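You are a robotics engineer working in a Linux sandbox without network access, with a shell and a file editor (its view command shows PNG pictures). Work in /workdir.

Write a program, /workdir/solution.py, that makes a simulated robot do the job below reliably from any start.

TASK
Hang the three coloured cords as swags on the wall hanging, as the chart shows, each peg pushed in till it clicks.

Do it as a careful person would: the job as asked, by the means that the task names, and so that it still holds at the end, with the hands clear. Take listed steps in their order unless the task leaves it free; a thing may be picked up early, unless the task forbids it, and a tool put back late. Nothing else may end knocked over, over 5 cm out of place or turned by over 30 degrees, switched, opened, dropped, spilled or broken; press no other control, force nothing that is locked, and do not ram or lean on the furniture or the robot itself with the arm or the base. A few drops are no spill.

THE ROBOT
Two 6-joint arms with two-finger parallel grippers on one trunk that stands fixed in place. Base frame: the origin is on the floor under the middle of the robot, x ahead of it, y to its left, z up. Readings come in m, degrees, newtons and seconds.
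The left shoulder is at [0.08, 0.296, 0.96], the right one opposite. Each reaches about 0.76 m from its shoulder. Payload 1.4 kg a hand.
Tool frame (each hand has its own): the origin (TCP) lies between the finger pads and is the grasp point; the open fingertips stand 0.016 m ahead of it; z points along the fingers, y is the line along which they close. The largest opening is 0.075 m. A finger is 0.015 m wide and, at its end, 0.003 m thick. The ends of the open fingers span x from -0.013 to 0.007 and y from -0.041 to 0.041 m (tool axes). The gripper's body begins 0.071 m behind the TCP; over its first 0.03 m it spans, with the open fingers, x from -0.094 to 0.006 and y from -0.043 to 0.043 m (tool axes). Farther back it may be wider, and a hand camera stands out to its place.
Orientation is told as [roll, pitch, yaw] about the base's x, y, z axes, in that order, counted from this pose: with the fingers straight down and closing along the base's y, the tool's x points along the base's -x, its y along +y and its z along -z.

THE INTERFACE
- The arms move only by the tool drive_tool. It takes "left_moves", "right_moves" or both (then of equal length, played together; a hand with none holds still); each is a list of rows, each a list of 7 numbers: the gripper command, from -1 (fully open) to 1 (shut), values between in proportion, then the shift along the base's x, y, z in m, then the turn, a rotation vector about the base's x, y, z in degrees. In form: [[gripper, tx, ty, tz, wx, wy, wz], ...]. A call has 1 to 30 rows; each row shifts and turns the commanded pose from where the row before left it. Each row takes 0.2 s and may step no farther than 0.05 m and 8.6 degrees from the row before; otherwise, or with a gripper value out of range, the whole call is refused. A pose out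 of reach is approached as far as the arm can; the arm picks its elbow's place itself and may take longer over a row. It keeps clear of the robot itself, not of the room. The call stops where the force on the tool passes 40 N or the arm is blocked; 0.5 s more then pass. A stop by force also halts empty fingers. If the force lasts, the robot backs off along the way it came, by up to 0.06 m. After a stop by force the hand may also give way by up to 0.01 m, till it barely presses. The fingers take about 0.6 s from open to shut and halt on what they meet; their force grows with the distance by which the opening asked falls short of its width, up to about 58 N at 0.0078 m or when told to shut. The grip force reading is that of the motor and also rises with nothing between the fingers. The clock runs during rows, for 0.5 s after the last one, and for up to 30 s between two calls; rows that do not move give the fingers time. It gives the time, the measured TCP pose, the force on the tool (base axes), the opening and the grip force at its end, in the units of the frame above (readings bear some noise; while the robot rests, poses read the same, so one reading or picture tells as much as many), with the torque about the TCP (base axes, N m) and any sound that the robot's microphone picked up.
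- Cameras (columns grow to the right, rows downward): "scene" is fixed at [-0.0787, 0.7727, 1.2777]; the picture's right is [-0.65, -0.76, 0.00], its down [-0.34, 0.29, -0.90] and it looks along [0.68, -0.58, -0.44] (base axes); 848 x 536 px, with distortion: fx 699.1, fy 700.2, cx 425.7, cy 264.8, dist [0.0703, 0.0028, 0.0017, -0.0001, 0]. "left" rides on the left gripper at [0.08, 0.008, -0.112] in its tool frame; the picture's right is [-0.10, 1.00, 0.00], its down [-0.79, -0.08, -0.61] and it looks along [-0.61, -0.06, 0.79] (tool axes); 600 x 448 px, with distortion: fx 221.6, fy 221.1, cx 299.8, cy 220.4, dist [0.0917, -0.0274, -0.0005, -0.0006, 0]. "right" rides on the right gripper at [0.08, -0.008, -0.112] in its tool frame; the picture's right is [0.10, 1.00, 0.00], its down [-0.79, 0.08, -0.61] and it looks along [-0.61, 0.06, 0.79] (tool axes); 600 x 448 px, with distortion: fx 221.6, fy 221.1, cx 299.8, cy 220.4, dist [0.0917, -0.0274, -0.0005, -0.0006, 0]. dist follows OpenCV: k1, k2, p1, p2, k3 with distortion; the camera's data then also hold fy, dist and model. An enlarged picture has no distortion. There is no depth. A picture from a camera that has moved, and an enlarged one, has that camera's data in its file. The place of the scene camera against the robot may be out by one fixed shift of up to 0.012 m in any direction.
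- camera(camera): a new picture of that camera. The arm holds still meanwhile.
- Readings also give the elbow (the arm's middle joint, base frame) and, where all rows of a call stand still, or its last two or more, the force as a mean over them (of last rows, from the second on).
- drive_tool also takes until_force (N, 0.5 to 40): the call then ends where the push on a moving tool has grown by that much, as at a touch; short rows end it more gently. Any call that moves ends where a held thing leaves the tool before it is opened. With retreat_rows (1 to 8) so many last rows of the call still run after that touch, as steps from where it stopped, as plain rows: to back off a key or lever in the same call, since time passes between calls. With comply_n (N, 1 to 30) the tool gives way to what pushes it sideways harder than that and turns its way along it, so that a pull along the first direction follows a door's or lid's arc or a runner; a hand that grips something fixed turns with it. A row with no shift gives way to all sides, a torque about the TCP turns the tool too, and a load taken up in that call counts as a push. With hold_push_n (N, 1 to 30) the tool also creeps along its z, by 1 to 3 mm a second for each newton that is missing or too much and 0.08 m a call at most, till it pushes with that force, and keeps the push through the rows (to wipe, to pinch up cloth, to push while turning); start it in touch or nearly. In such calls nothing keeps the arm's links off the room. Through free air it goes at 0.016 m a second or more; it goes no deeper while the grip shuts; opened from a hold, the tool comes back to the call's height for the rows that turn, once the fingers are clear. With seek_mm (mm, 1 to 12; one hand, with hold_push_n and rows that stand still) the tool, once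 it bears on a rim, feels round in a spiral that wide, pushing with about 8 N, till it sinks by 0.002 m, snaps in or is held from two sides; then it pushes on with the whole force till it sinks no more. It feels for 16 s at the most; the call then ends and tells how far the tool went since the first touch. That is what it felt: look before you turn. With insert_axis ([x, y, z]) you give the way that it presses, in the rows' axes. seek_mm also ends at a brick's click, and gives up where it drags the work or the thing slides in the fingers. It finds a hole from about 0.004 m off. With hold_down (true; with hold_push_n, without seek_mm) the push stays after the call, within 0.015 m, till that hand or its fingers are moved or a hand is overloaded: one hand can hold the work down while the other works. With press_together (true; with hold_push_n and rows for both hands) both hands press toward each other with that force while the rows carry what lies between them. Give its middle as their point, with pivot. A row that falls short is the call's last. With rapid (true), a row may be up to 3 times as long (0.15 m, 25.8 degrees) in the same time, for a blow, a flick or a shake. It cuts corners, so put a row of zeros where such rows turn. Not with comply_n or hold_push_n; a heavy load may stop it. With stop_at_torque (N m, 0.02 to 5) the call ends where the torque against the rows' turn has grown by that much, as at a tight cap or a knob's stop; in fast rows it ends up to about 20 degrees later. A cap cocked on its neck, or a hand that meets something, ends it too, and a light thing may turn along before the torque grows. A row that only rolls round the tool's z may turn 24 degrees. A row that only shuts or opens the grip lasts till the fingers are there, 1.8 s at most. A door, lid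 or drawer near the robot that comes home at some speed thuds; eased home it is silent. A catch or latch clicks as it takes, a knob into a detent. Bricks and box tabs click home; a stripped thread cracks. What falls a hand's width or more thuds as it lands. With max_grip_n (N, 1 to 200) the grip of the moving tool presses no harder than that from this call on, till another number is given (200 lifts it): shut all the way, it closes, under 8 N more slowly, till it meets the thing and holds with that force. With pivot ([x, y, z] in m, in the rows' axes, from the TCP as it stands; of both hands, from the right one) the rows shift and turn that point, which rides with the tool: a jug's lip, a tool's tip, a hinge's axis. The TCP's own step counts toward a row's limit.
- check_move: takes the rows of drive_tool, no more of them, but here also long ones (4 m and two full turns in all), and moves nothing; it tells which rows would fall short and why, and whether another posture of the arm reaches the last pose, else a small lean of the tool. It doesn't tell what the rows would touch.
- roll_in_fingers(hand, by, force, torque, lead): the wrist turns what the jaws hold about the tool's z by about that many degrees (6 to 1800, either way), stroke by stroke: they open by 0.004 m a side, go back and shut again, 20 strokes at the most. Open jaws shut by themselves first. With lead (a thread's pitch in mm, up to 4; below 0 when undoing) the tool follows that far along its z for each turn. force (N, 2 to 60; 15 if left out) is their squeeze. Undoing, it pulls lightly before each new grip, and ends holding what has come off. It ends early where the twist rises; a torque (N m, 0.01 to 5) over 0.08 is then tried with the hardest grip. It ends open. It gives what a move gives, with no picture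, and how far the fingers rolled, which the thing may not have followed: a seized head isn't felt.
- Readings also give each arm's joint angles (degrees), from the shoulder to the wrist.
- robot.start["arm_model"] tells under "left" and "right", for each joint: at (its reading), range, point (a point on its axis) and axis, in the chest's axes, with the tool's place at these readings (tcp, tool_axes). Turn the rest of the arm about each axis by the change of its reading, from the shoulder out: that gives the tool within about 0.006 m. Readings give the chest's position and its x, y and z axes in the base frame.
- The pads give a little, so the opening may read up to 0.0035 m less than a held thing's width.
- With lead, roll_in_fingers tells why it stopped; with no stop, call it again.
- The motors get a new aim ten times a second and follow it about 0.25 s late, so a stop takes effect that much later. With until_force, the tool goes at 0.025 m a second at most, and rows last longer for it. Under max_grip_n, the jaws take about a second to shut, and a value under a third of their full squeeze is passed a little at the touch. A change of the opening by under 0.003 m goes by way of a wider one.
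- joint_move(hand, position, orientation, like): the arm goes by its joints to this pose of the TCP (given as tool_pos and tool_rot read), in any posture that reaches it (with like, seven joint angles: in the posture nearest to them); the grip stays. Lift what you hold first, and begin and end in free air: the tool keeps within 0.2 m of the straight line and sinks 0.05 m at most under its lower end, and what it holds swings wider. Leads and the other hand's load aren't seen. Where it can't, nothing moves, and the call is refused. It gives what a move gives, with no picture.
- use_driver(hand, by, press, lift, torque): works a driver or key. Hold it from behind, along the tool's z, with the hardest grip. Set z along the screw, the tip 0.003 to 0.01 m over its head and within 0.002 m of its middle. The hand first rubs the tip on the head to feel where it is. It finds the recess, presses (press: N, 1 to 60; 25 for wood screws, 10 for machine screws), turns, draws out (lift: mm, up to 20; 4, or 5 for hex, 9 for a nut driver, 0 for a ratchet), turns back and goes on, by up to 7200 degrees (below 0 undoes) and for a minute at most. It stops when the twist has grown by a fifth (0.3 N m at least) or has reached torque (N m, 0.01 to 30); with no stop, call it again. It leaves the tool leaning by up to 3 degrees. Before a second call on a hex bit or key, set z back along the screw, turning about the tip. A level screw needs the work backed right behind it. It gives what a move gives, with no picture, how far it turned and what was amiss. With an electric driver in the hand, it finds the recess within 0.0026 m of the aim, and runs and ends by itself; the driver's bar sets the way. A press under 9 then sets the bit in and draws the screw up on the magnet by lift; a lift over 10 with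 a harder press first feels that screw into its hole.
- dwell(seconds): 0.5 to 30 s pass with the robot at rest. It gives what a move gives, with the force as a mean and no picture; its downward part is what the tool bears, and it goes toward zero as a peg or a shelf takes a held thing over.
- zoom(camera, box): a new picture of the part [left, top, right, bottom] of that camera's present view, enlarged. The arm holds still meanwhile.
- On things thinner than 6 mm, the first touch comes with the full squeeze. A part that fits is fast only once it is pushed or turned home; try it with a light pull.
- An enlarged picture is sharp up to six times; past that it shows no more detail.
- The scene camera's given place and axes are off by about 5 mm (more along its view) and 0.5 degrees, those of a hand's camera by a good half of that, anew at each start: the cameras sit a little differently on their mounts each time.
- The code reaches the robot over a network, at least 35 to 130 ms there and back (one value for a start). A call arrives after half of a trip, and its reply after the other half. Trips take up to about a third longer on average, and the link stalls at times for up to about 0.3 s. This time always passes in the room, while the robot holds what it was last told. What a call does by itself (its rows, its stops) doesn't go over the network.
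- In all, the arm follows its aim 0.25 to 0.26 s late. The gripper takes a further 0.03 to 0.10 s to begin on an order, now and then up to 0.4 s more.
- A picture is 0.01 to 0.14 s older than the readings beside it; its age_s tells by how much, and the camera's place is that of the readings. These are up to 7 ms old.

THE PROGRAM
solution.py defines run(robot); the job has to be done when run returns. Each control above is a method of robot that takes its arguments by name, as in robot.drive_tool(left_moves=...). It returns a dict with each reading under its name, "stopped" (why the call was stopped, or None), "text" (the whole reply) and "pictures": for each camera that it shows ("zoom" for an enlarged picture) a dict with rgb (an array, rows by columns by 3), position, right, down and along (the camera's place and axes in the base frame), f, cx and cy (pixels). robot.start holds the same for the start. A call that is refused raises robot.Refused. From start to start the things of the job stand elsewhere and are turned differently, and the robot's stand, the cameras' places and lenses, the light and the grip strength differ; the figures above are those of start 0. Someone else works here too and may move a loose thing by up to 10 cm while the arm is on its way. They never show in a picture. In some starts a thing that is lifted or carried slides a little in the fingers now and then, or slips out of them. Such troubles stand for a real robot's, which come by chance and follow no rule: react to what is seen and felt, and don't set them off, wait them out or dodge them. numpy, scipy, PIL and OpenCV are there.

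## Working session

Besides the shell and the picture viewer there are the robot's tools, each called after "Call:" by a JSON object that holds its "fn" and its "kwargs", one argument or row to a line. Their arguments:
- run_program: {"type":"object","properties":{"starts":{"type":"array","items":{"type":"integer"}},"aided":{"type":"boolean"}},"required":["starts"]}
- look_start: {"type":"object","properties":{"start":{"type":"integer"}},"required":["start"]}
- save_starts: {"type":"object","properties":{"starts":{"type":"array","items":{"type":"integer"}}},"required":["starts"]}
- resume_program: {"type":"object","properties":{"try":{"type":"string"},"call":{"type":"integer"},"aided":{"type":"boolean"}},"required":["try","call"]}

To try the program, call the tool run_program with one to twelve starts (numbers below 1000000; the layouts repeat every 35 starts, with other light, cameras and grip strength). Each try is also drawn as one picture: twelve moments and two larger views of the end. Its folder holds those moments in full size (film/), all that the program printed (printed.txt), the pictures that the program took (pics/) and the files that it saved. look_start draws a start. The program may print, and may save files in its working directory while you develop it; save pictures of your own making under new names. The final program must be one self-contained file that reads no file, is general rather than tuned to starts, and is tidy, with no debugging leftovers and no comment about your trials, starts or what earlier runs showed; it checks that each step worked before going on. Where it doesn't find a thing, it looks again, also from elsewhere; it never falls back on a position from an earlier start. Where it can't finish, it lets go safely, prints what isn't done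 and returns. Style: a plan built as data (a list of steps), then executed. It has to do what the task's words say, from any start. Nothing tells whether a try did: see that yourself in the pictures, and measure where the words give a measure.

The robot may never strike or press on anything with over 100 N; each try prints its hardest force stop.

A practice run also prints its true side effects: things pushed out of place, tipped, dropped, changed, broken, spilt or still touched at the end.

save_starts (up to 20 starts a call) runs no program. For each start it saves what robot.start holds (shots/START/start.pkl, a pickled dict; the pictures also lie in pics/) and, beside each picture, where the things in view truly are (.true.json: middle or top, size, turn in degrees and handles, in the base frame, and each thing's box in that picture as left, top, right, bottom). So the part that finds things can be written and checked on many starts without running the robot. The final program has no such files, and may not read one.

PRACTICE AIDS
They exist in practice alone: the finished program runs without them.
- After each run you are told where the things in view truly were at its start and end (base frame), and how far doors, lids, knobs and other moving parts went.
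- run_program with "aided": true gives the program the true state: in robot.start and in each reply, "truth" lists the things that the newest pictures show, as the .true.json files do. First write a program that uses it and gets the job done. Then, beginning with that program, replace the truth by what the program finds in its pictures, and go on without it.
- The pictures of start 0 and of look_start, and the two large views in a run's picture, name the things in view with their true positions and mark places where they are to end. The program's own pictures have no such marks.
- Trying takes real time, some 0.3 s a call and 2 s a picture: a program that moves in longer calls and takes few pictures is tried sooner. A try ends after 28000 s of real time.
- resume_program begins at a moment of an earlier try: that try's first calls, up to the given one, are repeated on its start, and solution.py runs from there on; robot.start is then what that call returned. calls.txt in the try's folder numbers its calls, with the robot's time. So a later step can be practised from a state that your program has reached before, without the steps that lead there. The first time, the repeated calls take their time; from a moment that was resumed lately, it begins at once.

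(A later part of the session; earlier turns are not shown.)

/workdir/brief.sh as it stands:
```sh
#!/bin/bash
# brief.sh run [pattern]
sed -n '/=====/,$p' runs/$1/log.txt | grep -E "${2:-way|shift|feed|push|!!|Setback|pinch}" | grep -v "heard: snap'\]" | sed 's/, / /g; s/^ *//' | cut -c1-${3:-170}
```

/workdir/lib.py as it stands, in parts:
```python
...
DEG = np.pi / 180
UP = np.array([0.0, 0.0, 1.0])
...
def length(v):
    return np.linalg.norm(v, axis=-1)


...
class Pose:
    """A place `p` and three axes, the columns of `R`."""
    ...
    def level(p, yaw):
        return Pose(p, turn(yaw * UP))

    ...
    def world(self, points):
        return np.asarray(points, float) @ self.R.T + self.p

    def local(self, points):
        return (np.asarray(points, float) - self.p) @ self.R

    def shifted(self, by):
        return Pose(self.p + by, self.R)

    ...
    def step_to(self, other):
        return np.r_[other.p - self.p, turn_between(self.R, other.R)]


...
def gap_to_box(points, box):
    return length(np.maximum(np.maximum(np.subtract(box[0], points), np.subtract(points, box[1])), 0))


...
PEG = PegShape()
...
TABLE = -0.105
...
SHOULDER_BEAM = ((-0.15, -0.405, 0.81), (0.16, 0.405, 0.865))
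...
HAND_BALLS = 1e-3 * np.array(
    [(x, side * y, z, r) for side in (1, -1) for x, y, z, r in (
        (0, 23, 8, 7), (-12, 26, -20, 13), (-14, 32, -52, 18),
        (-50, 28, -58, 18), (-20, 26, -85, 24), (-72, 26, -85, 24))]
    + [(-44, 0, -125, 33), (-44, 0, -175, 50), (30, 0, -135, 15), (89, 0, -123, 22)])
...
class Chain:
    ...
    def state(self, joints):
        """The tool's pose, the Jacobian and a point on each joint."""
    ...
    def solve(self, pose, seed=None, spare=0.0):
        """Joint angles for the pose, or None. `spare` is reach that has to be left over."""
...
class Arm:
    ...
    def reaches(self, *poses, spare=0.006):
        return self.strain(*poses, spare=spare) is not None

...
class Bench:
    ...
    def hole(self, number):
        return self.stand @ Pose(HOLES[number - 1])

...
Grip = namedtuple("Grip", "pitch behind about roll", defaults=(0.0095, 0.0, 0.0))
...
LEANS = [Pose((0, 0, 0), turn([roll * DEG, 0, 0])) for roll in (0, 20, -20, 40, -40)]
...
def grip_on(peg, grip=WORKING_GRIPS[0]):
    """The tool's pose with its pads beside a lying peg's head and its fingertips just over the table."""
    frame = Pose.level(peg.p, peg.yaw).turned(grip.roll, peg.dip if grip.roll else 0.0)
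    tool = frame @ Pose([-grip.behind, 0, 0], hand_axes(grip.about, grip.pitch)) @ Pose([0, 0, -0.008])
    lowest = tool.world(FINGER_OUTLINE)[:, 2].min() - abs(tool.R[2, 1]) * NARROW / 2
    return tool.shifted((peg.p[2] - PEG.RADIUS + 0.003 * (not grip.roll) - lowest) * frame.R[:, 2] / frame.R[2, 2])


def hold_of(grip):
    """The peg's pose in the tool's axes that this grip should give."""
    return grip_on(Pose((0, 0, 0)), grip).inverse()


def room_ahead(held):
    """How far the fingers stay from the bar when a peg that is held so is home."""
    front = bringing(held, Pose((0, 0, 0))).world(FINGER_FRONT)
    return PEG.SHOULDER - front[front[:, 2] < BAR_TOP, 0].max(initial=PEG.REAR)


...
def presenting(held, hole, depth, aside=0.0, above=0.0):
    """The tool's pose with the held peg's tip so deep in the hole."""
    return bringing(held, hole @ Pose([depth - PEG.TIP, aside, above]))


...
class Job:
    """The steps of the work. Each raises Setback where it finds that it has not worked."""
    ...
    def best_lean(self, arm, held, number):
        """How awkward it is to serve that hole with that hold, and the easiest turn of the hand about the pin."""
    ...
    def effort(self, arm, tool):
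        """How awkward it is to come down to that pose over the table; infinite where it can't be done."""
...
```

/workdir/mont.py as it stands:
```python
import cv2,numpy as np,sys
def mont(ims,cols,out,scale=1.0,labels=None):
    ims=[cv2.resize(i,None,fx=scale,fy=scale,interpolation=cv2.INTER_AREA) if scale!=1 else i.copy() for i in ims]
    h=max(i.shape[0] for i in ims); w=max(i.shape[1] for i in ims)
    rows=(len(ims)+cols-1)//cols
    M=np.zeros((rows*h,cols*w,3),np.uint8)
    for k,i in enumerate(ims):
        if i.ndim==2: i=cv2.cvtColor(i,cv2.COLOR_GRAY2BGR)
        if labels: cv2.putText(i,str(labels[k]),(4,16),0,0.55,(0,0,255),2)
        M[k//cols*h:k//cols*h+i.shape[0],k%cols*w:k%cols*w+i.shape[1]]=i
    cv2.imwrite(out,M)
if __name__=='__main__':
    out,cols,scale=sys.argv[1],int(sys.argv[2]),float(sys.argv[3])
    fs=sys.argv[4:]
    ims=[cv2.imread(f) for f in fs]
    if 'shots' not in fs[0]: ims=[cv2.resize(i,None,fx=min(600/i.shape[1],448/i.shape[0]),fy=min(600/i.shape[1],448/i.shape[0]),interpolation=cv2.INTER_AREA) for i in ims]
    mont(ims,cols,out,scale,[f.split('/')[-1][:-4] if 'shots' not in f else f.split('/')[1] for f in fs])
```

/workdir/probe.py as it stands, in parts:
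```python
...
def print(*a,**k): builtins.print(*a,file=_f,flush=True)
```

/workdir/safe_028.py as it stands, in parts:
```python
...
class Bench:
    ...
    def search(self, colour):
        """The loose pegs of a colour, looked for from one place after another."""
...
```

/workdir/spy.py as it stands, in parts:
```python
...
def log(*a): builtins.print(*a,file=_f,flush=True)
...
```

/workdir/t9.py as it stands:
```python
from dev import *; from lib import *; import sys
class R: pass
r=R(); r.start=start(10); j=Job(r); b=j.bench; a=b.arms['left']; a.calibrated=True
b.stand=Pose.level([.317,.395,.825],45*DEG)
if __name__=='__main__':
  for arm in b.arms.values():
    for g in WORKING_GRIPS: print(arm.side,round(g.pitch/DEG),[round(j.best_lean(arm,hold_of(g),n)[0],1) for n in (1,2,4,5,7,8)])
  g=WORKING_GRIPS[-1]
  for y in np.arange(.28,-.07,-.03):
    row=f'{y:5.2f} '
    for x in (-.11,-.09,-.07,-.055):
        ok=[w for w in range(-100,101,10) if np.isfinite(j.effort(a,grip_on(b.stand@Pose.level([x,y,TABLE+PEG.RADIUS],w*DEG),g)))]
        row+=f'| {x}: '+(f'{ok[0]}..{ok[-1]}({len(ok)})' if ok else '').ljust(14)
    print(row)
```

View /workdir/runs/027_start80/film.png

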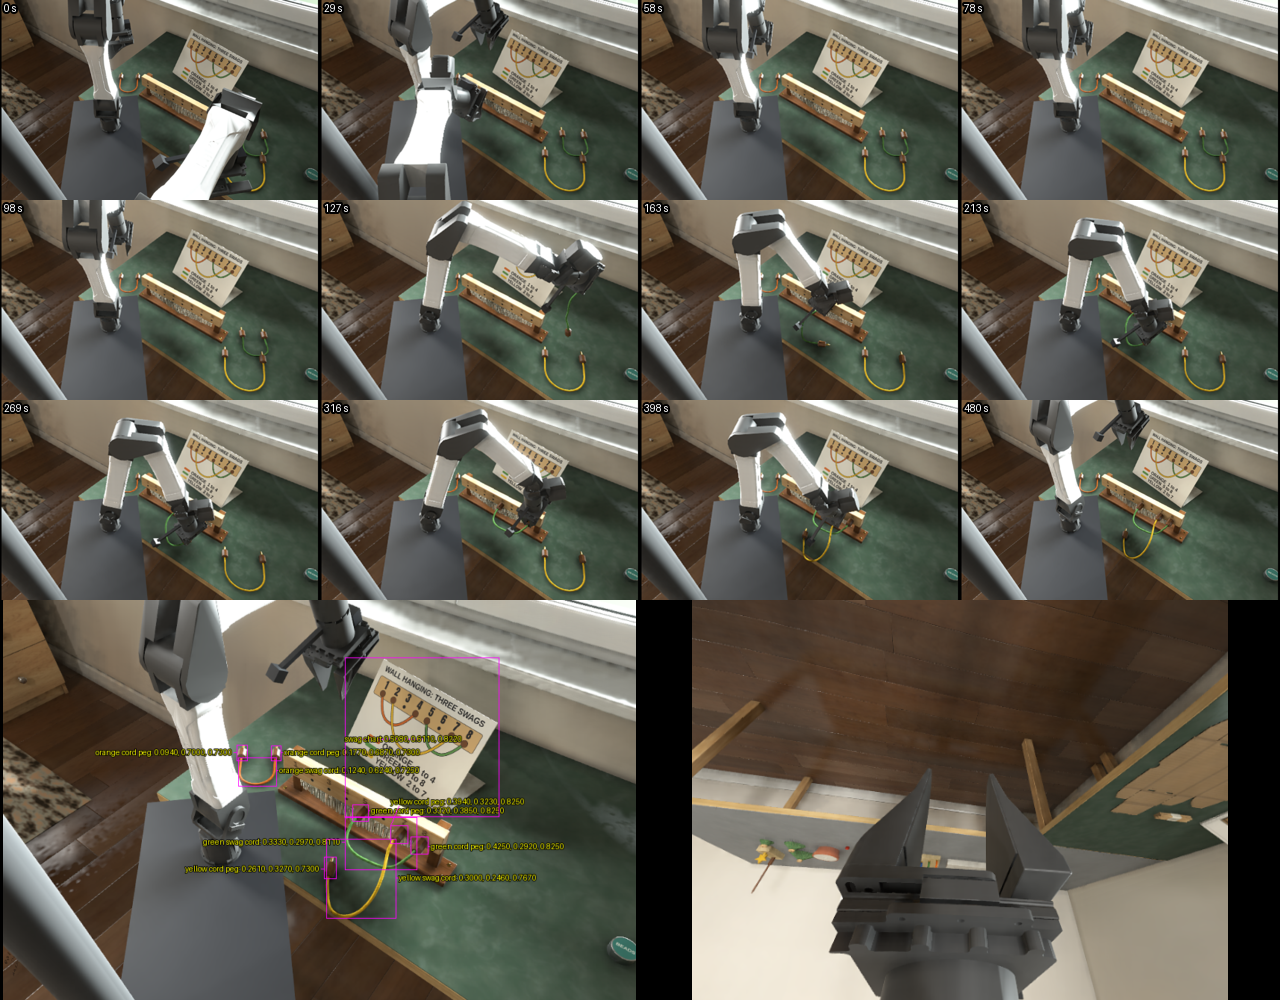

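```bash
cd /workdir && cat dev.py | head -30; cat probe.py | head -50; cat > t10.py <<'EOF'
from t9 import *
def spans(ok):
    out=[]
    for w in ok:
        if out and w-out[-1][1]==10: out[-1][1]=w
        else: out.append([w,w])
    return ','.join(f'{a}..{b}' for a,b in out)
print(b.stand.local(a.chain.points[:2]), np.degrees(a.chain.low),np.degrees(a.chain.high))
for g in (Grip(22*DEG,.0175),Grip(12*DEG,.0175),Grip(0*DEG,.0175)):
  print('pitch',round(g.pitch/DEG),'room',round(room_ahead(hold_of(g)),4),[round(j.best_lean(a,hold_of(g),n)[0],1) for n in range(1,9)])
  for y in np.arange(.28,-.04,-.03):
    row=f'{y:5.2f} '
    for x in (-.11,-.09,-.07,-.055):
        ok=[w for w in range(-130,131,10) if np.isfinite(j.effort(a,grip_on(b.stand@Pose.level([x,y,TABLE+PEG.RADIUS],w*DEG),g)))]
        row+=f'|'+spans(ok).ljust(18)
    if '..' in row: print(row)
EOF
python3 t10.py
```

```text
import numpy as np, cv2, json, pickle, glob
from scipy.spatial.transform import Rotation as Rot
from scipy.optimize import least_squares
from mont import mont
np.set_printoptions(precision=4,suppress=True,linewidth=160)
def loadpic(path):
    p=json.load(open(path[:-4]+'.json'))
    for k in ('position','right','down','along','dist'):
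        if k in p: p[k]=np.array(p[k],float)
    p['rgb']=cv2.imread(path)[:,:,::-1].copy()
    return p
def start(s): return pickle.load(open(f'/workdir/shots/{s}/start.pkl','rb'))
def KD(p): return np.array([[p['f'],0,p['cx']],[0,p.get('fy',p['f']),p['cy']],[0,0,1]]),np.array(p.get('dist',np.zeros(5)),float)
def ray(p,uv):
    K,D=KD(p); n=cv2.undistortPoints(np.array(uv,float).reshape(-1,1,2),K,D).reshape(-1,2)
    d=n[:,:1]*p['right']+n[:,1:]*p['down']+p['along']; return d/np.linalg.norm(d,axis=1,keepdims=True)
def atz(p,uv,z):
    d=ray(p,uv); return p['position']+d*((z-p['position'][2])/d[:,2:])
def proj(p,X):
    K,D=KD(p); Q=(np.array(X,float).reshape(-1,3)-p['position'])@np.array([p['right'],p['down'],p['along']]).T
    return cv2.projectPoints(Q,np.zeros(3),np.zeros(3),K,D)[0].reshape(-1,2)
def drawpeg(im,v,pose,col=(0,255,255),held=False):
    from lib import PEG
    pts,_,sh,_=PEG.seen_from(pose.local(v.camera.p)[None],PEG.dense,held)
    for u in v.project(pose.world(pts[0,sh[0]])):
        if v.shows(u): im[int(round(u[1])),int(round(u[0]))]=col; im[int(round(u[1]))+1,int(round(u[0]))]=col
def bgr(v): return v.rgb[:,:,::-1].astype(np.uint8).copy()
def crop(im,c,r,out=300):
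    M=np.array([[out/2/r,0,out/2-c[0]*out/2/r],[0,out/2/r,out/2-c[1]*out/2/r]]); return cv2.warpAffine(im,M,(out,out))
def loadview(run,n):
import numpy as np, os, time, pickle
from scipy.spatial.transform import Rotation as Rot
np.set_printoptions(precision=4,suppress=True,linewidth=160)
R0=np.diag([-1.,1,-1])
def ori(yaw,pitch,roll=0): return (Rot.from_euler('z',yaw,degrees=True)*Rot.from_euler('x',roll,degrees=True)*Rot.from_euler('y',-pitch,degrees=True)).as_matrix()@R0
class A:
    def __init__(s,robot,h,g=-1):
        s.r=robot;s.h=h;s.g=g;s.take(robot.start);s.cp=s.p.copy();s.cR=s.R.copy()
    def take(s,r):
        s.p=np.array(r[s.h+'_tool_pos']);s.R=Rot.from_euler('xyz',r[s.h+'_tool_rot'],degrees=True).as_matrix()@R0;s.last=r
    def drive(s,rows,**k):
        r=s.r.drive_tool(**{s.h+'_moves':[[float(x) for x in q] for q in rows]},**k);s.take(r)
        ex=[l for l in r['text'].split('\n') if not l.startswith(('left','right','chest','clock'))]
        print(r['clock'],'p',s.p,'err',(s.p-s.cp)*1000,'rot',r[s.h+'_tool_rot'],'F',r[s.h+'_force'],'w',r[s.h+'_gripper_width'],r[s.h+'_grasp_force'],r['stopped'],ex,k)
        return r
    def to(s,p=None,R=None,g=None,step=0.03,**k):
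        p=s.cp if p is None else np.array(p,float);R=s.cR if R is None else R
        if g is not None:s.g=g
        d=p-s.cp;w=Rot.from_matrix(R@s.cR.T).as_rotvec(degrees=True)
        n=int(max(np.ceil(np.linalg.norm(d)/step),np.ceil(np.linalg.norm(w)/7),1))
        s.cp=p;s.cR=R
        return s.drive([[s.g,*(d/n),*(w/n)]]*n,**k)
    def pic(s,cam=None,box=None):
        cam=cam or s.h
        r=s.r.zoom(camera=cam,box=box) if box else s.r.camera(camera=cam)
        print('   pic',cam,[(t['name'][0],t['centre'],t.get('yaw'),t.get('tilt')) for t in r.get('truth',[]) if 'orange cord peg' in t['name']])
        return r
import builtins
_f=open('log.txt','a')
def print(*a,**k): builtins.print(*a,file=_f,flush=True)
[[-0.2488  0.1146  0.0941]
 [-0.2321  0.1256  0.135 ]] [-148.  -88.    2.  -88.    2. -118.] [173. 118. 175.  88. 178. 118.]
pitch 22 room 0.0047 [inf, inf, inf, np.float64(0.1), np.float64(0.0), np.float64(0.0), np.float64(0.0), np.float64(0.1)]
 0.28 |-50..-20,110..120 |-50..-10,100..110 |-60..-10,100..100 |-60..0,90..100    
 0.25 |-50..-30,110..120 |-60..-20,100..110 |-60..-20,90..100  |-60..-10,90..100  
 0.22 |-50..-50          |-60..-30,100..110 |-70..-30,90..100  |-70..-20,80..90   
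 0.19 |                  |                  |-70..-40          |-40..-30,80..90   
 0.07 |                  |                  |                  |40..40            
 0.04 |                  |                  |30..70            |-90..-90,30..40   
 0.01 |40..60            |-110..-100,30..60 |-100..-90,20..70  |-90..-90,20..40   
-0.02 |-120..-110,30..50 |-110..-100,20..60 |-100..-100,20..60 |-90..-90,10..40   
pitch 12 room -0.0036 [np.float64(0.2), inf, np.float64(0.1), np.float64(0.0), np.float64(0.0), np.float64(0.0), np.float64(0.0), np.float64(0.0)]
 0.28 |-60..-20,110..130 |-60..-10,100..110 |-60..0,90..100    |-70..10,80..100   
 0.25 |-60..-30,110..130 |-70..-20,110..110 |-70..-10,100..100 |-70..-10,90..100  
 0.22 |-40..-40,130..130 |-70..-30,100..110 |-80..-20,90..100  |-40..-20,80..100  
 0.19 |                  |                  |-60..-30,90..100  |-90..-90,80..90   
 0.04 |                  |                  |-100..-90,30..70  |-90..-90,90..90   
 0.01 |-130..-110,30..50 |-110..-100,30..70 |-100..-90,20..80  |-90..-90          
-0.02 |-130..-110,20..60 |-110..-100,20..70 |-100..-100,10..70 |-90..-90          
pitch 0 room -0.0167 [np.float64(0.0), np.float64(0.1), np.float64(0.0), np.float64(0.0), np.float64(0.0), np.float64(0.0), np.float64(0.0), np.float64(0.0)]
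 0.28 |-70..-10,100..130 |-70..10,80..120   |-70..20,70..110   |-80..100          
 0.25 |-70..-20,110..130 |-80..-10,100..120 |-80..0,90..110    |-60..-40,-10..10,80..100
 0.22 |-40..-30,120..130 |-60..-30,110..120 |-90..-80,-30..-20,100..110|-90..-90,90..100  
 0.19 |                  |                  |90..110           |80..100           
 0.16 |                  |                  |                  |80..100           
 0.07 |                  |                  |                  |-100..-90         
 0.04 |                  |-120..-100,30..30 |-110..-90         |-100..-90         
 0.01 |-130..-120,30..50 |-120..-110,20..70 |-110..-100,80..90 |-100..-90,90..90  
-0.02 |-130..-110,20..70 |-120..-100,10..80 |-110..-90,80..80  |-100..-90         
```

```bash
cd /workdir && ./brief.sh 029_start704 'feed|push' 220 | head -8; ./brief.sh 027_start80 'way|feed|push|held' 200 | uniq | grep -v "way inf" | head -24
cat > t11.py <<'EOF'
from t9 import *
for p in (6,8,10,12,14,17,20,22):
  g=Grip(p*DEG,.018); h=hold_of(g); print(p,'room',round(room_ahead(h)*1000,1),end=' ')
  for n in (1,2,3):
    print(f'| {n}:',' '.join(''.join('+' if a.reaches(presenting(h,b.hole(n)@l,*at)) else '.' for at in ((-0.03,0,0.02),(-0.02,0,0.02),(-0.014,0,-0.02),(-0.014,0,0),(0.008,0,0),(0.03,0,0))) for l in LEANS),end=' ')
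  print()
EOF
python3 t11.py
```

```text
48 80s feed [-11.3 -0.5 -0.5] [-6.9 -0.6 1.4] [-5.6 -0.4 0.5] [-3.1 0.2 -0.7] [-2.1 0.8 -1.4] [-1.7 0.7 -1.5]
54 92s push 3 0.8  5 3.3  7 7.9  9 10.8  11 12.4 * relaxed [12.4 1.6 -0.0]
82 127s feed [-8.5 0.9 2.2] [-4.9 1.0 1.2] [-1.5 0.2 1.6] [-0.6 0.9 -0.7] [1.7 1.1 -0.3] [2.8 1.2 -0.4] [3.8 1.3 -0.4]
88 138s push 3 5.8  5 9.7  7 11.9  9 17.3 * 11 18.0 * relaxed [14.5 1.8 -0.3]
127 197s feed [-11.1 -0.6 -1.7] [-7.8 -0.0 0.3] [-6.0 -0.7 -0.0] [-5.6 -1.0 -0.2] [-5.0 -1.7 -0.5]
133 208s push 3 -3.5  5 0.4  7 5.5  9 11.7 * 11 12.9 * relaxed [9.1 -1.1 0.9]
164 245s feed [-12.8 -1.8 -4.4] [-8.3 -0.3 1.4] [-5.4 0.6 2.1] [-2.7 -0.9 1.0] [-1.4 -0.6 0.6] [-0.6 -0.9 0.6] [0.2 -0.9 0.3]
170 256s push 3 3.4  5 6.5  7 8.1  9 13.4 * 11 14.4 * relaxed [10.6 -0.7 0.4]
77 107s way 4.61 left 5 [89.8 -258.7 -98.4] 78 40
87 held ([567.9 287.7 753.5] [78.3 -0.7]) moved [0.7 -1.3 -0.0] [0.3 0.7 -0.5] q 0.65 green truth g [-1.1 -3.3 -2.5] 77.0 89
93 held ([303.3 359.5 810.1] [46.0 0.2]) moved [0.3 -0.7 -0.6] [-0.0 -0.1 0.2] q 0.66 green truth g [-2.7 -3.5 -3.9] 45.0 90
103 152s feed [-12.0 0.9 -1.5] [-9.0 -0.3 0.5] [-5.9 0.9 0.6] [-3.4 2.1 0.4] [0.5 -0.2 -0.8] [3.2 -0.5 1.1] [6.1 1.2 0.6] [7.7 0.5 0.7]
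109 162s push 3 10.0  5 13.9  7 17.1  9 22.3 * 11 22.8 * relaxed [19.5 -1.1 1.5]
180 278s way 0.84 left 8 [-83.8 -117.1 -95.3] -17 22
189 held ([342.5 256.8 755.5] [-16.3 -0.8]) moved [1.0 0.4 -0.3] [0.1 0.0 0.7] q 0.74 green truth g [-3.5 -5.2 -1.5] -18.0 89
192 held ([401.5 262.9 810.6] [45.5 0.4]) moved [0.5 -0.4 -0.5] [0.3 -0.4 -0.3] q 0.67 green truth g [-2.5 -5.1 -2.4] 45.0 91
203 307s feed [-11.2 -0.2 -2.7] [-8.0 0.3 -1.3] [-5.8 0.1 -0.5] [-1.8 -0.9 1.8] [1.5 0.2 1.0] [3.2 1.5 0.3] [5.0 0.5 0.5] [6.5 0.7 0.3] [7.4 0.6 0.2]
209 318s push 3 12.3  5 14.3  7 16.2  9 20.9 * 11 21.8 * relaxed [16.7 -1.2 0.4]
236 357s way 4.36 left 7 [12.4 -340.2 -95.9] 64 40
246 held ([575.1 168.4 752.4] [65.1 -0.2]) moved [-0.4 -0.8 -0.6] [0.4 -0.1 1.2] q 0.71 yellow truth y [-0.9 -6.6 -1.6] 64.0 90
252 held ([370.4 294.2 809.8] [47.3 -1.2]) moved [-0.0 -0.1 -1.3] [0.4 1.3 1.3] q 0.57 yellow truth y [-1.6 -4.8 -4.2] 45.0 90
263 405s feed [-11.4 0.8 -2.5] [-8.2 1.3 -2.0] [-4.7 -0.5 -0.5] [-1.9 0.4 -0.8] [0.5 -0.3 -1.2] [3.9 -0.0 0.4] [5.4 0.8 -0.5] [6.1 1.3 -0.4] [8.6 1.5 -0.1]
269 415s push 3 13.1  5 15.3  7 17.0  9 21.2 * 11 21.7 * relaxed [17.8 -0.5 0.2]
6 room -8.2 | 1: .+++++ ..++++ ++++++ ++++++ ++++++ | 2: ..+.++ ++++++ .+++++ ++++++ ++++++ | 3: .+++++ ++++++ ..++++ ++++++ .+++++ 
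8 room -6.1 | 1: ..++++ ..+.++ ++++++ ++.+++ ++++++ | 2: ..+.++ .+++++ ..++++ ++++++ ++.+++ | 3: .+++++ ++++++ ..+.++ ++++++ .+.+++ 
10 room -4.1 | 1: ..++++ ..+.++ ++++++ .+.+++ ++++++ | 2: ..+.++ .+++++ ..++++ ++.+++ ++.+++ | 3: ..++++ ++++++ ..+.++ ++++++ .+.+++ 
12 room -3.1 | 1: ..++++ ..+.++ ++++++ .+.+++ ++.+++ | 2: ..+.++ ..++++ ..++++ ++.+++ ++.+++ | 3: ..++++ ++++++ ..+.++ ++++++ ...+++ 
14 room -1.1 | 1: ..+.++ ..+.++ ++++++ ...+++ ++.+++ | 2: ....++ ..++++ ..+.++ ++.+++ ++.+++ | 3: ..++++ ++++++ ..+.++ ++++++ ...+++ 
17 room 1.2 | 1: ..+.++ ....++ ++++++ ...+++ ++.+++ | 2: ....++ ..+.++ ..+.++ ++.+++ ++.+++ | 3: ..++++ ++++++ ..+.++ ++.+++ ....++ 
20 room 3.5 | 1: ....++ ....++ ++.+++ ...... ++..++ | 2: ....++ ....++ ....++ ++...+ ++.... | 3: ...+++ ++.+++ ....++ ++.+++ ...... 
22 room 5.2 | 1: ....++ ....++ ++.+++ ...... ++..++ | 2: ....++ ....++ ....++ ++.... ++.... | 3: ...+++ ++.+++ ....++ ++..++ ...... 
```

```bash
cd /workdir && cat > solution.py <<'EOF'
import sys; sys.path.insert(0,'/workdir')
from lib import *
from spy import log
def run(robot):
    j=Job(robot); b=j.bench; a=b.arms['left']
    b.stand=Pose.level([.317,.395,.825],45*DEG)
    first=True
    for p in (17,):
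      h=hold_of(Grip(p*DEG,.018))
      for n in (1,2,3):
        for li,l in enumerate(LEANS):
          out=[]
          for up in (-0.03,-0.02,0,0.02):
            ds=np.arange(0.02,-0.062,-0.003)
            poses=[presenting(h,b.hole(n)@l,d,0,up) for d in ds]
            rows=[];last=a.pose
            for q in [poses[0].shifted(0.1*UP+0.05*b.stand.R[:,0])]+poses:
                s=last.step_to(q); rows.append([0.45,*s[:3].tolist(),*(s[3:]/DEG).tolist()]); last=q
            r=robot.check_move(left_moves=rows)
            log(p,n,li,up,r['text'].replace('\n',' / ')[:260])
EOF
```

```text
(no output)
```

Call:
{"fn": "run_program", "kwargs": {
  "starts": [10],
  "aided": true
}}

```text
start 10: the program ran to its end; ended at 4 s after 60 calls; force stops 0; side effects: none; picture: runs/030_start10/film.png
truly, at the start (base frame, m): orange swag cord middle [0.124, 0.624, 0.725]; orange cord peg middle [0.094, 0.7, 0.73], turned -9.0 degrees; orange cord peg middle [0.177, 0.687, 0.73], turned -9.0 degrees; green swag cord middle [0.595, 0.215, 0.725]; green cord peg middle [0.569, 0.291, 0.73], turned -12.0 degrees; green cord peg middle [0.651, 0.273, 0.73], turned -12.0 degrees; yellow swag cord middle [0.512, 0.109, 0.724]; yellow cord peg middle [0.472, 0.213, 0.73], turned -17.0 degrees; yellow cord peg middle [0.602, 0.173, 0.73], turned -17.0 degrees; brown kit mailer left front ear middle [0.735, -0.136, 0.721], turned to -0.0 degrees (shut 90.0, open 0.0)
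truly, at the end (base frame, m): orange swag cord middle [0.124, 0.624, 0.725]; orange cord peg middle [0.094, 0.7, 0.73], turned -9.0 degrees; orange cord peg middle [0.177, 0.687, 0.73], turned -9.0 degrees; green swag cord middle [0.595, 0.215, 0.725]; green cord peg middle [0.569, 0.291, 0.73], turned -12.0 degrees; green cord peg middle [0.651, 0.273, 0.73], turned -12.0 degrees; yellow swag cord middle [0.512, 0.109, 0.724]; yellow cord peg middle [0.472, 0.213, 0.73], turned -17.0 degrees; yellow cord peg middle [0.602, 0.173, 0.73], turned -17.0 degrees; brown kit mailer left front ear middle [0.735, -0.136, 0.721], turned to -0.0 degrees (shut 90.0, open 0.0)
truly, parts that move: brown kit mailer left front ear turns from 90 (shut) to 0 (open) degrees: -0 at the start, -0 to -0 on the way, -0 at the end
```

```bash
cd /workdir && cp safe_028.py solution.py; head -3 runs/030_start10/log.txt; python3 - <<'EOF'
import re
rows={}
for l in open('/workdir/runs/030_start10/log.txt'):
    p,n,li,up,t=l.split(' ',4); m=re.search(r'rows? (\d+)',t) if 'short' in t else None
    rows.setdefault((n,li),[]).append(20-3*(int(m.group(1))-2) if m else 'ok')
for k,v in rows.items(): print(k,v)
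EOF
```

```text
17 1 0 -0.03 left hand would fall short: row 12, 13, 14, 15, 16, 17, 18, 19, 20, 21, 22, 23, 24, 25, 26, 27, 28, 29 (row 12: the arm would meet the robot's body; short by 0.004 m and 0.0 degrees; no clear posture reaches the last pose from here)
17 1 0 -0.02 left hand would fall short: row 17, 18, 19, 20, 21, 22, 23, 24, 25, 26, 27, 28, 29 (row 17: the arm would meet the robot's body; short by 0.006 m and 0.0 degrees; no clear posture reaches the last pose from here)
17 1 0 0 left hand would fall short: row 21, 22, 23, 24, 25, 26, 27, 28, 29 (row 21: the arm would meet the robot's body; short by 0.006 m and 0.0 degrees; no clear posture reaches the last pose from here)
('1', '0') [-10, -25, -37, -28]
('1', '1') [-10, -22, -25, -10]
('1', '2') [-10, -22, -43, -46]
('1', '3') [-19, -25, -34, -22]
('1', '4') [2, -28, -37, -43]
('2', '0') [-19, -31, -19, -10]
('2', '1') [-28, -31, -25, -16]
('2', '2') [-4, -13, -34, -25]
('2', '3') [-28, -31, -37, -49]
('2', '4') [20, 5, -19, -49]
('3', '0') [-28, -34, -28, -16]
('3', '1') [-46, -55, 'ok', 'ok']
('3', '2') [-16, -16, -22, -13]
('3', '3') [-55, -61, 'ok', 'ok']
('3', '4') [20, -4, -10, -25]
```

```bash
cd /workdir && cat > t12.py <<'EOF'
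from t9 import *
import re
h=hold_of(Grip(17*DEG,.018))
out=[]
for l in open('/workdir/runs/030_start10/log.txt'):
    p,n,li,up,t=l.split(' ',4); m=re.search(r'rows? (\d+)',t) if 'short' in t else None
    if not m or int(m.group(1))<3: continue
    d=(20-3*(int(m.group(1))-2)+1.5)/1000
    pose=presenting(h,b.hole(int(n))@LEANS[int(li)],d,0,float(up))
    joints=a.chain.solve(pose); foot,sh,el=a.chain.state(joints)[2][:3]
    balls=pose.world(HAND_BALLS[:,:3])
    g1=(length(balls[:,None]-np.linspace(foot,sh,9)).min(1)-HAND_BALLS[:,3]); g2=(length(balls[:,None]-np.linspace(sh,el,40)).min(1)-HAND_BALLS[:,3]); g3=gap_to_box(balls,SHOULDER_BEAM)-HAND_BALLS[:,3]
    why=re.search(r'\(row \d+: ([^;]*)',t).group(1)[-6:]
    out.append(f'{g1.min()*1e3:.0f}/{g2.min()*1e3:.0f}/{g3.min()*1e3:.0f}({g3.argmin()}){why[-4:]}')
print(' '.join(sorted(out,key=lambda s:int(s.split('/')[0]))))
EOF
python3 t12.py
```

```text
31/31/29(7)body 31/34/21(8)body 31/34/25(8)body 32/34/15(8)body 32/41/19(2)body 33/33/35(7)body 34/35/35(2)body 34/34/48(1)body 35/35/37(2)body 36/46/16(15)body 36/38/20(2)body 37/37/43(8)body 38/41/26(2)body 42/50/14(2)body 42/43/28(2)body 43/51/15(15)body 43/44/26(2)body 45/46/32(15)body 45/45/41(0)body 45/45/46(1)body 47/61/1(15)body 47/56/10(15)body 47/59/6(15)body 47/53/15(2)body 48/53/17(8)body 50/57/15(15)body 53/58/15(15)body 54/54/21(6)body 54/55/11(6)body 54/58/16(15)body 55/71/-7(15)body 55/63/10(15)body 55/65/6(15)body 56/57/19(6)body 58/66/6(15)body 61/62/8(0)body 61/66/14(2)body 62/71/1(15)body 62/65/16(15)body 64/69/10(15)body 64/70/6(15)body 64/76/-7(15)body 65/72/6(15)body 65/73/1(15)body 66/68/16(15)body 69/72/15(15)body 78/82/6(15)body 83/87/1(15)body 85/93/-7(15)body 86/91/1(15)body 89/93/1(15)body 90/91/16(15)body 93/93/31(6)body 105/108/1(15)body
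```

```bash
cd /workdir && grep -n -B3 -A6 'short' runs/027_start80/log.txt | cut -c1-330 | head -30; grep -h '!!' runs/0*/log.txt | grep -v "PRINT\|CRASH" | sed 's/[0-9.-]\+/N/g' | sort | uniq -c | sort -rn | cut -c1-330 | head -20
```

```text
14-17 fingers [0.2, 0.2, -5.8] 0.72
15-calibrated left True [-0.0, -0.2, 0.1, 0.4, -0.3, 6.5] ([316.6, 398.6, 826.2], [45.8, 0.0]) t 21.9 46
16--- calibrate the right arm 17
17:   !! 19 drive_tool ['right hand out of reach, approached as far as the arm can: row 20 (row 20: the arm would meet the other arm; short by 0.014 m and 2.0 degrees)']
18:   19 29s short [3.3, -32.8, 6.5] [83.2, 41.3, 56.6, 41.6, 120.8, 32.2] [83.7, 50.2, 43.2, 44.2, 119.4, 28.2] [0.4, -5.0, -2.3]
19:   !! PRINT 20 calibrate the right arm: the right arm fell short of [0.19 0.29 0.98]
20:   !! 21 drive_tool ['right hand out of reach, approached as far as the arm can: row 2 (row 2: the arm would meet the other arm; short by 0.008 m and 1.0 degrees)']
21:   21 31s short [7.4, -25.1, 10.2] [82.8, 43.2, 52.8, 42.6, 120.3, 31.5] [83.7, 50.2, 43.2, 44.2, 119.4, 28.2] [-0.6, 1.3, -0.6]
22:   !! PRINT 22 calibrate the right arm: the right arm fell short of [0.19 0.29 0.98]
23-===== hang the first end of the orange cord 22
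24-25 likely [('o', 173, 683), ('o', 88, 695), ('o', 167, 631), ('o', 110, 585)]
25-26 peg ([172.0, 685.8, 737.8], [81.6, 1.8]) moved [2.2, 1.2, 6.1] [1.2, -1.7, 1.7] q 0.75 orange truth o [-5.0, -1.2, 7.8] 81.0 90
26-27 peg ([89.5, 698.9, 737.9], [81.6, 2.0]) moved [4.5, -0.9, 6.1] [0.6, -2.0, 1.6] q 0.79 orange truth o [-4.5, -1.1, 7.9] 81.0 90
27-   27 39s way inf left 4 [105.2, 303.9, -88.4] 82 40
28-   !! PRINT 27 hang the first end of the orange cord: the orange cord lies where no hand gets at it
    319    !! N drive_tool ['heard: snap']
     55    !! N drive_tool ['stops so far: N']
      2    !! N drive_tool ['stops so far: N', 'stopped in row N (left hand): the arm was blocked; the commanded pose is now the measured one']
      2    !! N drive_tool ['stopped in row N (right hand): the force on the tool passed its limit at N N (the readings are from after the stop); the commanded pose is now the measured one']
      2    !! N drive_tool ['right hand out of reach, approached as far as the arm can: row N (row N: the arm would meet the other arm; short by N m and N degrees)']
      2    !! N drive_tool ['heard: snap', 'stops so far: N']
      2    !! N drive_tool ['heard: snap', 'stopped in row N (left hand): the arm was blocked; the commanded pose is now the measured one']
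      1    !! N drive_tool ['stops so far: N', 'stopped in row N (right hand): the arm was blocked; the commanded pose is now the measured one']
      1    !! N drive_tool ['stopped in row N (right hand): the arm was blocked; the commanded pose is now the measured one']
      1    !! N drive_tool ['stopped in row N (left hand): the arm was blocked; the commanded pose is now the measured one']
      1    !! N drive_tool ['heard: thud']
```

```bash
cd /workdir && sed -n 18,23p runs/027_start80/calls.txt | cut -c1-260; cat > solution.py <<'EOF'
import sys; sys.path.insert(0,'/workdir')
from lib import *
from spy import log
def run(robot):
    def go(rows):
        r=robot.drive_tool(right_moves=rows); log(r['clock'],r['right_tool_pos'],r['stopped'],[l for l in r['text'].split('\n') if 'reach' in l])
    go([[-1,0,0,0,0,0,0]])
    go([[-1,0,0,0.02,0,0,0]]*20+[[-1,0.01,0,0,0,0,0]]*3)
    go([[-1,0,0,0,0,0,0]])
    go([[-1,0,0,-0.02,0,0,0]]*2)
    go([[-1,0,0,0.02,0,0,0]]*4+[[-1,0,0,-0.02,0,0,0]]*4)
    go([[-1,0,0,-0.02,0,0,0]]*2)
EOF
```

```text
18 24.3 s drive_tool
19 28.9 s drive_tool
20 29.9 s drive_tool
21 31.1 s drive_tool
22 32.1 s drive_tool
23 36.9 s drive_tool
```

Call:
{"fn": "run_program", "kwargs": {
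  "starts": [10],
  "aided": true
}}

```text
start 10: the program ran to its end; ended at 7 s after 6 calls; force stops 0; side effects: none; picture: runs/031_start10/film.png
truly, at the start (base frame, m): orange swag cord middle [0.124, 0.624, 0.725]; orange cord peg middle [0.094, 0.7, 0.73], turned -9.0 degrees; orange cord peg middle [0.177, 0.687, 0.73], turned -9.0 degrees; green swag cord middle [0.595, 0.215, 0.725]; green cord peg middle [0.569, 0.291, 0.73], turned -12.0 degrees; green cord peg middle [0.651, 0.273, 0.73], turned -12.0 degrees; yellow swag cord middle [0.512, 0.109, 0.724]; yellow cord peg middle [0.472, 0.213, 0.73], turned -17.0 degrees; yellow cord peg middle [0.602, 0.173, 0.73], turned -17.0 degrees; brown kit mailer left front ear middle [0.735, -0.136, 0.721], turned to -0.0 degrees (shut 90.0, open 0.0)
truly, at the end (base frame, m): orange swag cord middle [0.124, 0.624, 0.725]; orange cord peg middle [0.094, 0.7, 0.73], turned -9.0 degrees; orange cord peg middle [0.177, 0.687, 0.73], turned -9.0 degrees; green swag cord middle [0.595, 0.215, 0.725]; green cord peg middle [0.569, 0.291, 0.73], turned -12.0 degrees; green cord peg middle [0.651, 0.273, 0.73], turned -12.0 degrees; yellow swag cord middle [0.512, 0.109, 0.724]; yellow cord peg middle [0.472, 0.213, 0.73], turned -17.0 degrees; yellow cord peg middle [0.602, 0.173, 0.73], turned -17.0 degrees
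truly, parts that move: brown kit mailer left front ear turns from 90 (shut) to 0 (open) degrees: -0 at the start, -0 to -0 on the way, -0 at the end
```

```bash
cd /workdir && cp safe_028.py solution.py; cat runs/031_start10/log.txt | cut -c1-300
```

```text
0.8 [0.3984, -0.3018, 0.8841] None []
2.8 [0.4039, -0.3013, 1.0099] None ['right hand out of reach, approached as far as the arm can: row 7 (row 7: joint 4 at its end (1 is at the shoulder); short by 0.013 m and 0.0 degrees)']
3.5 [0.4039, -0.3013, 1.01] None []
4.5 [0.3991, -0.3019, 0.9712] None []
5.8 [0.4021, -0.3007, 1.0119] None ['right hand out of reach, approached as far as the arm can: row 3 (row 3: joint 4 at its end (1 is at the shoulder); short by 0.018 m and 0.0 degrees)']
6.8 [0.3963, -0.301, 0.9709] None []
```

```bash
cd /workdir && python3 - <<'EOF'
import re,glob,numpy as np
from collections import Counter,defaultdict
C=Counter(); D=defaultdict(list); rel=[]; adv=defaultdict(list)
for f in glob.glob('runs/02[4-9]*/log.txt'):
    for l in open(f):
        if ' push ' in l and '*' in l:
            body=l.split('push')[1].split('relaxed')[0]
            st=[(int(a),float(b),bool(c)) for a,b,c in re.findall(r'(\d+) (-?[\d.]+) (\*?)',body)]
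            k=[s[2] for s in st].index(True); C[st[k][0]]+=1; home=st[-1][1]
            rel.append(float(re.search(r'relaxed \[(-?[\d.]+)',l).group(1)))
            for i in range(1,k+1): adv[st[i][0]].append((round(st[i-1][1]-home,1),round(st[i][1]-st[i-1][1],1),st[i][2]))
            for s in st[:k]: D[s[0]].append(s[1]-home)
print(sorted(C.items())); print('relaxed',np.percentile(rel,[0,5,50,95,100]))
for k in sorted(D): print(k,len(D[k]),np.percentile(D[k],[0,25,50,75,95,100]).round(1))
for k in (5,7,9):
    a=np.array(adv[k]); print(k,[(lo,int(m.sum()),a[m,1].mean().round(1),a[m,2].mean().round(2)) for lo in range(-16,0,2) for m in [(a[:,0]>=lo)&(a[:,0]<lo+2)] if m.any()].__repr__().replace('np.float64',''))
EOF
```

```text
[(9, 91), (11, 34)]
relaxed [ 9.1  12.12 16.6  19.2  20.3 ]
3 125 [-17.5 -13.9 -12.9 -11.6  -9.3  -8. ]
5 125 [-13.9  -9.8  -8.8  -8.1  -7.2  -6.4]
7 125 [-9.  -6.8 -6.3 -5.7 -5.2 -3.8]
9 34 [-6.3 -5.4 -4.7 -3.3 -2.3 -0.9]
5 [(-16, 19, (3.9), (0.0)), (-14, 60, (4.0), (0.0)), (-12, 26, (3.0), (0.0)), (-10, 12, (1.9), (0.0)), (-8, 1, (1.1), (0.0))]
7 [(-14, 11, (5.1), (0.0)), (-12, 17, (3.8), (0.0)), (-10, 68, (2.6), (0.0)), (-8, 29, (1.9), (0.0))]
9 [(-10, 4, (3.6), (0.0)), (-8, 76, (4.3), (0.64)), (-6, 44, (4.7), (0.95)), (-4, 1, (2.9), (0.0))]
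```

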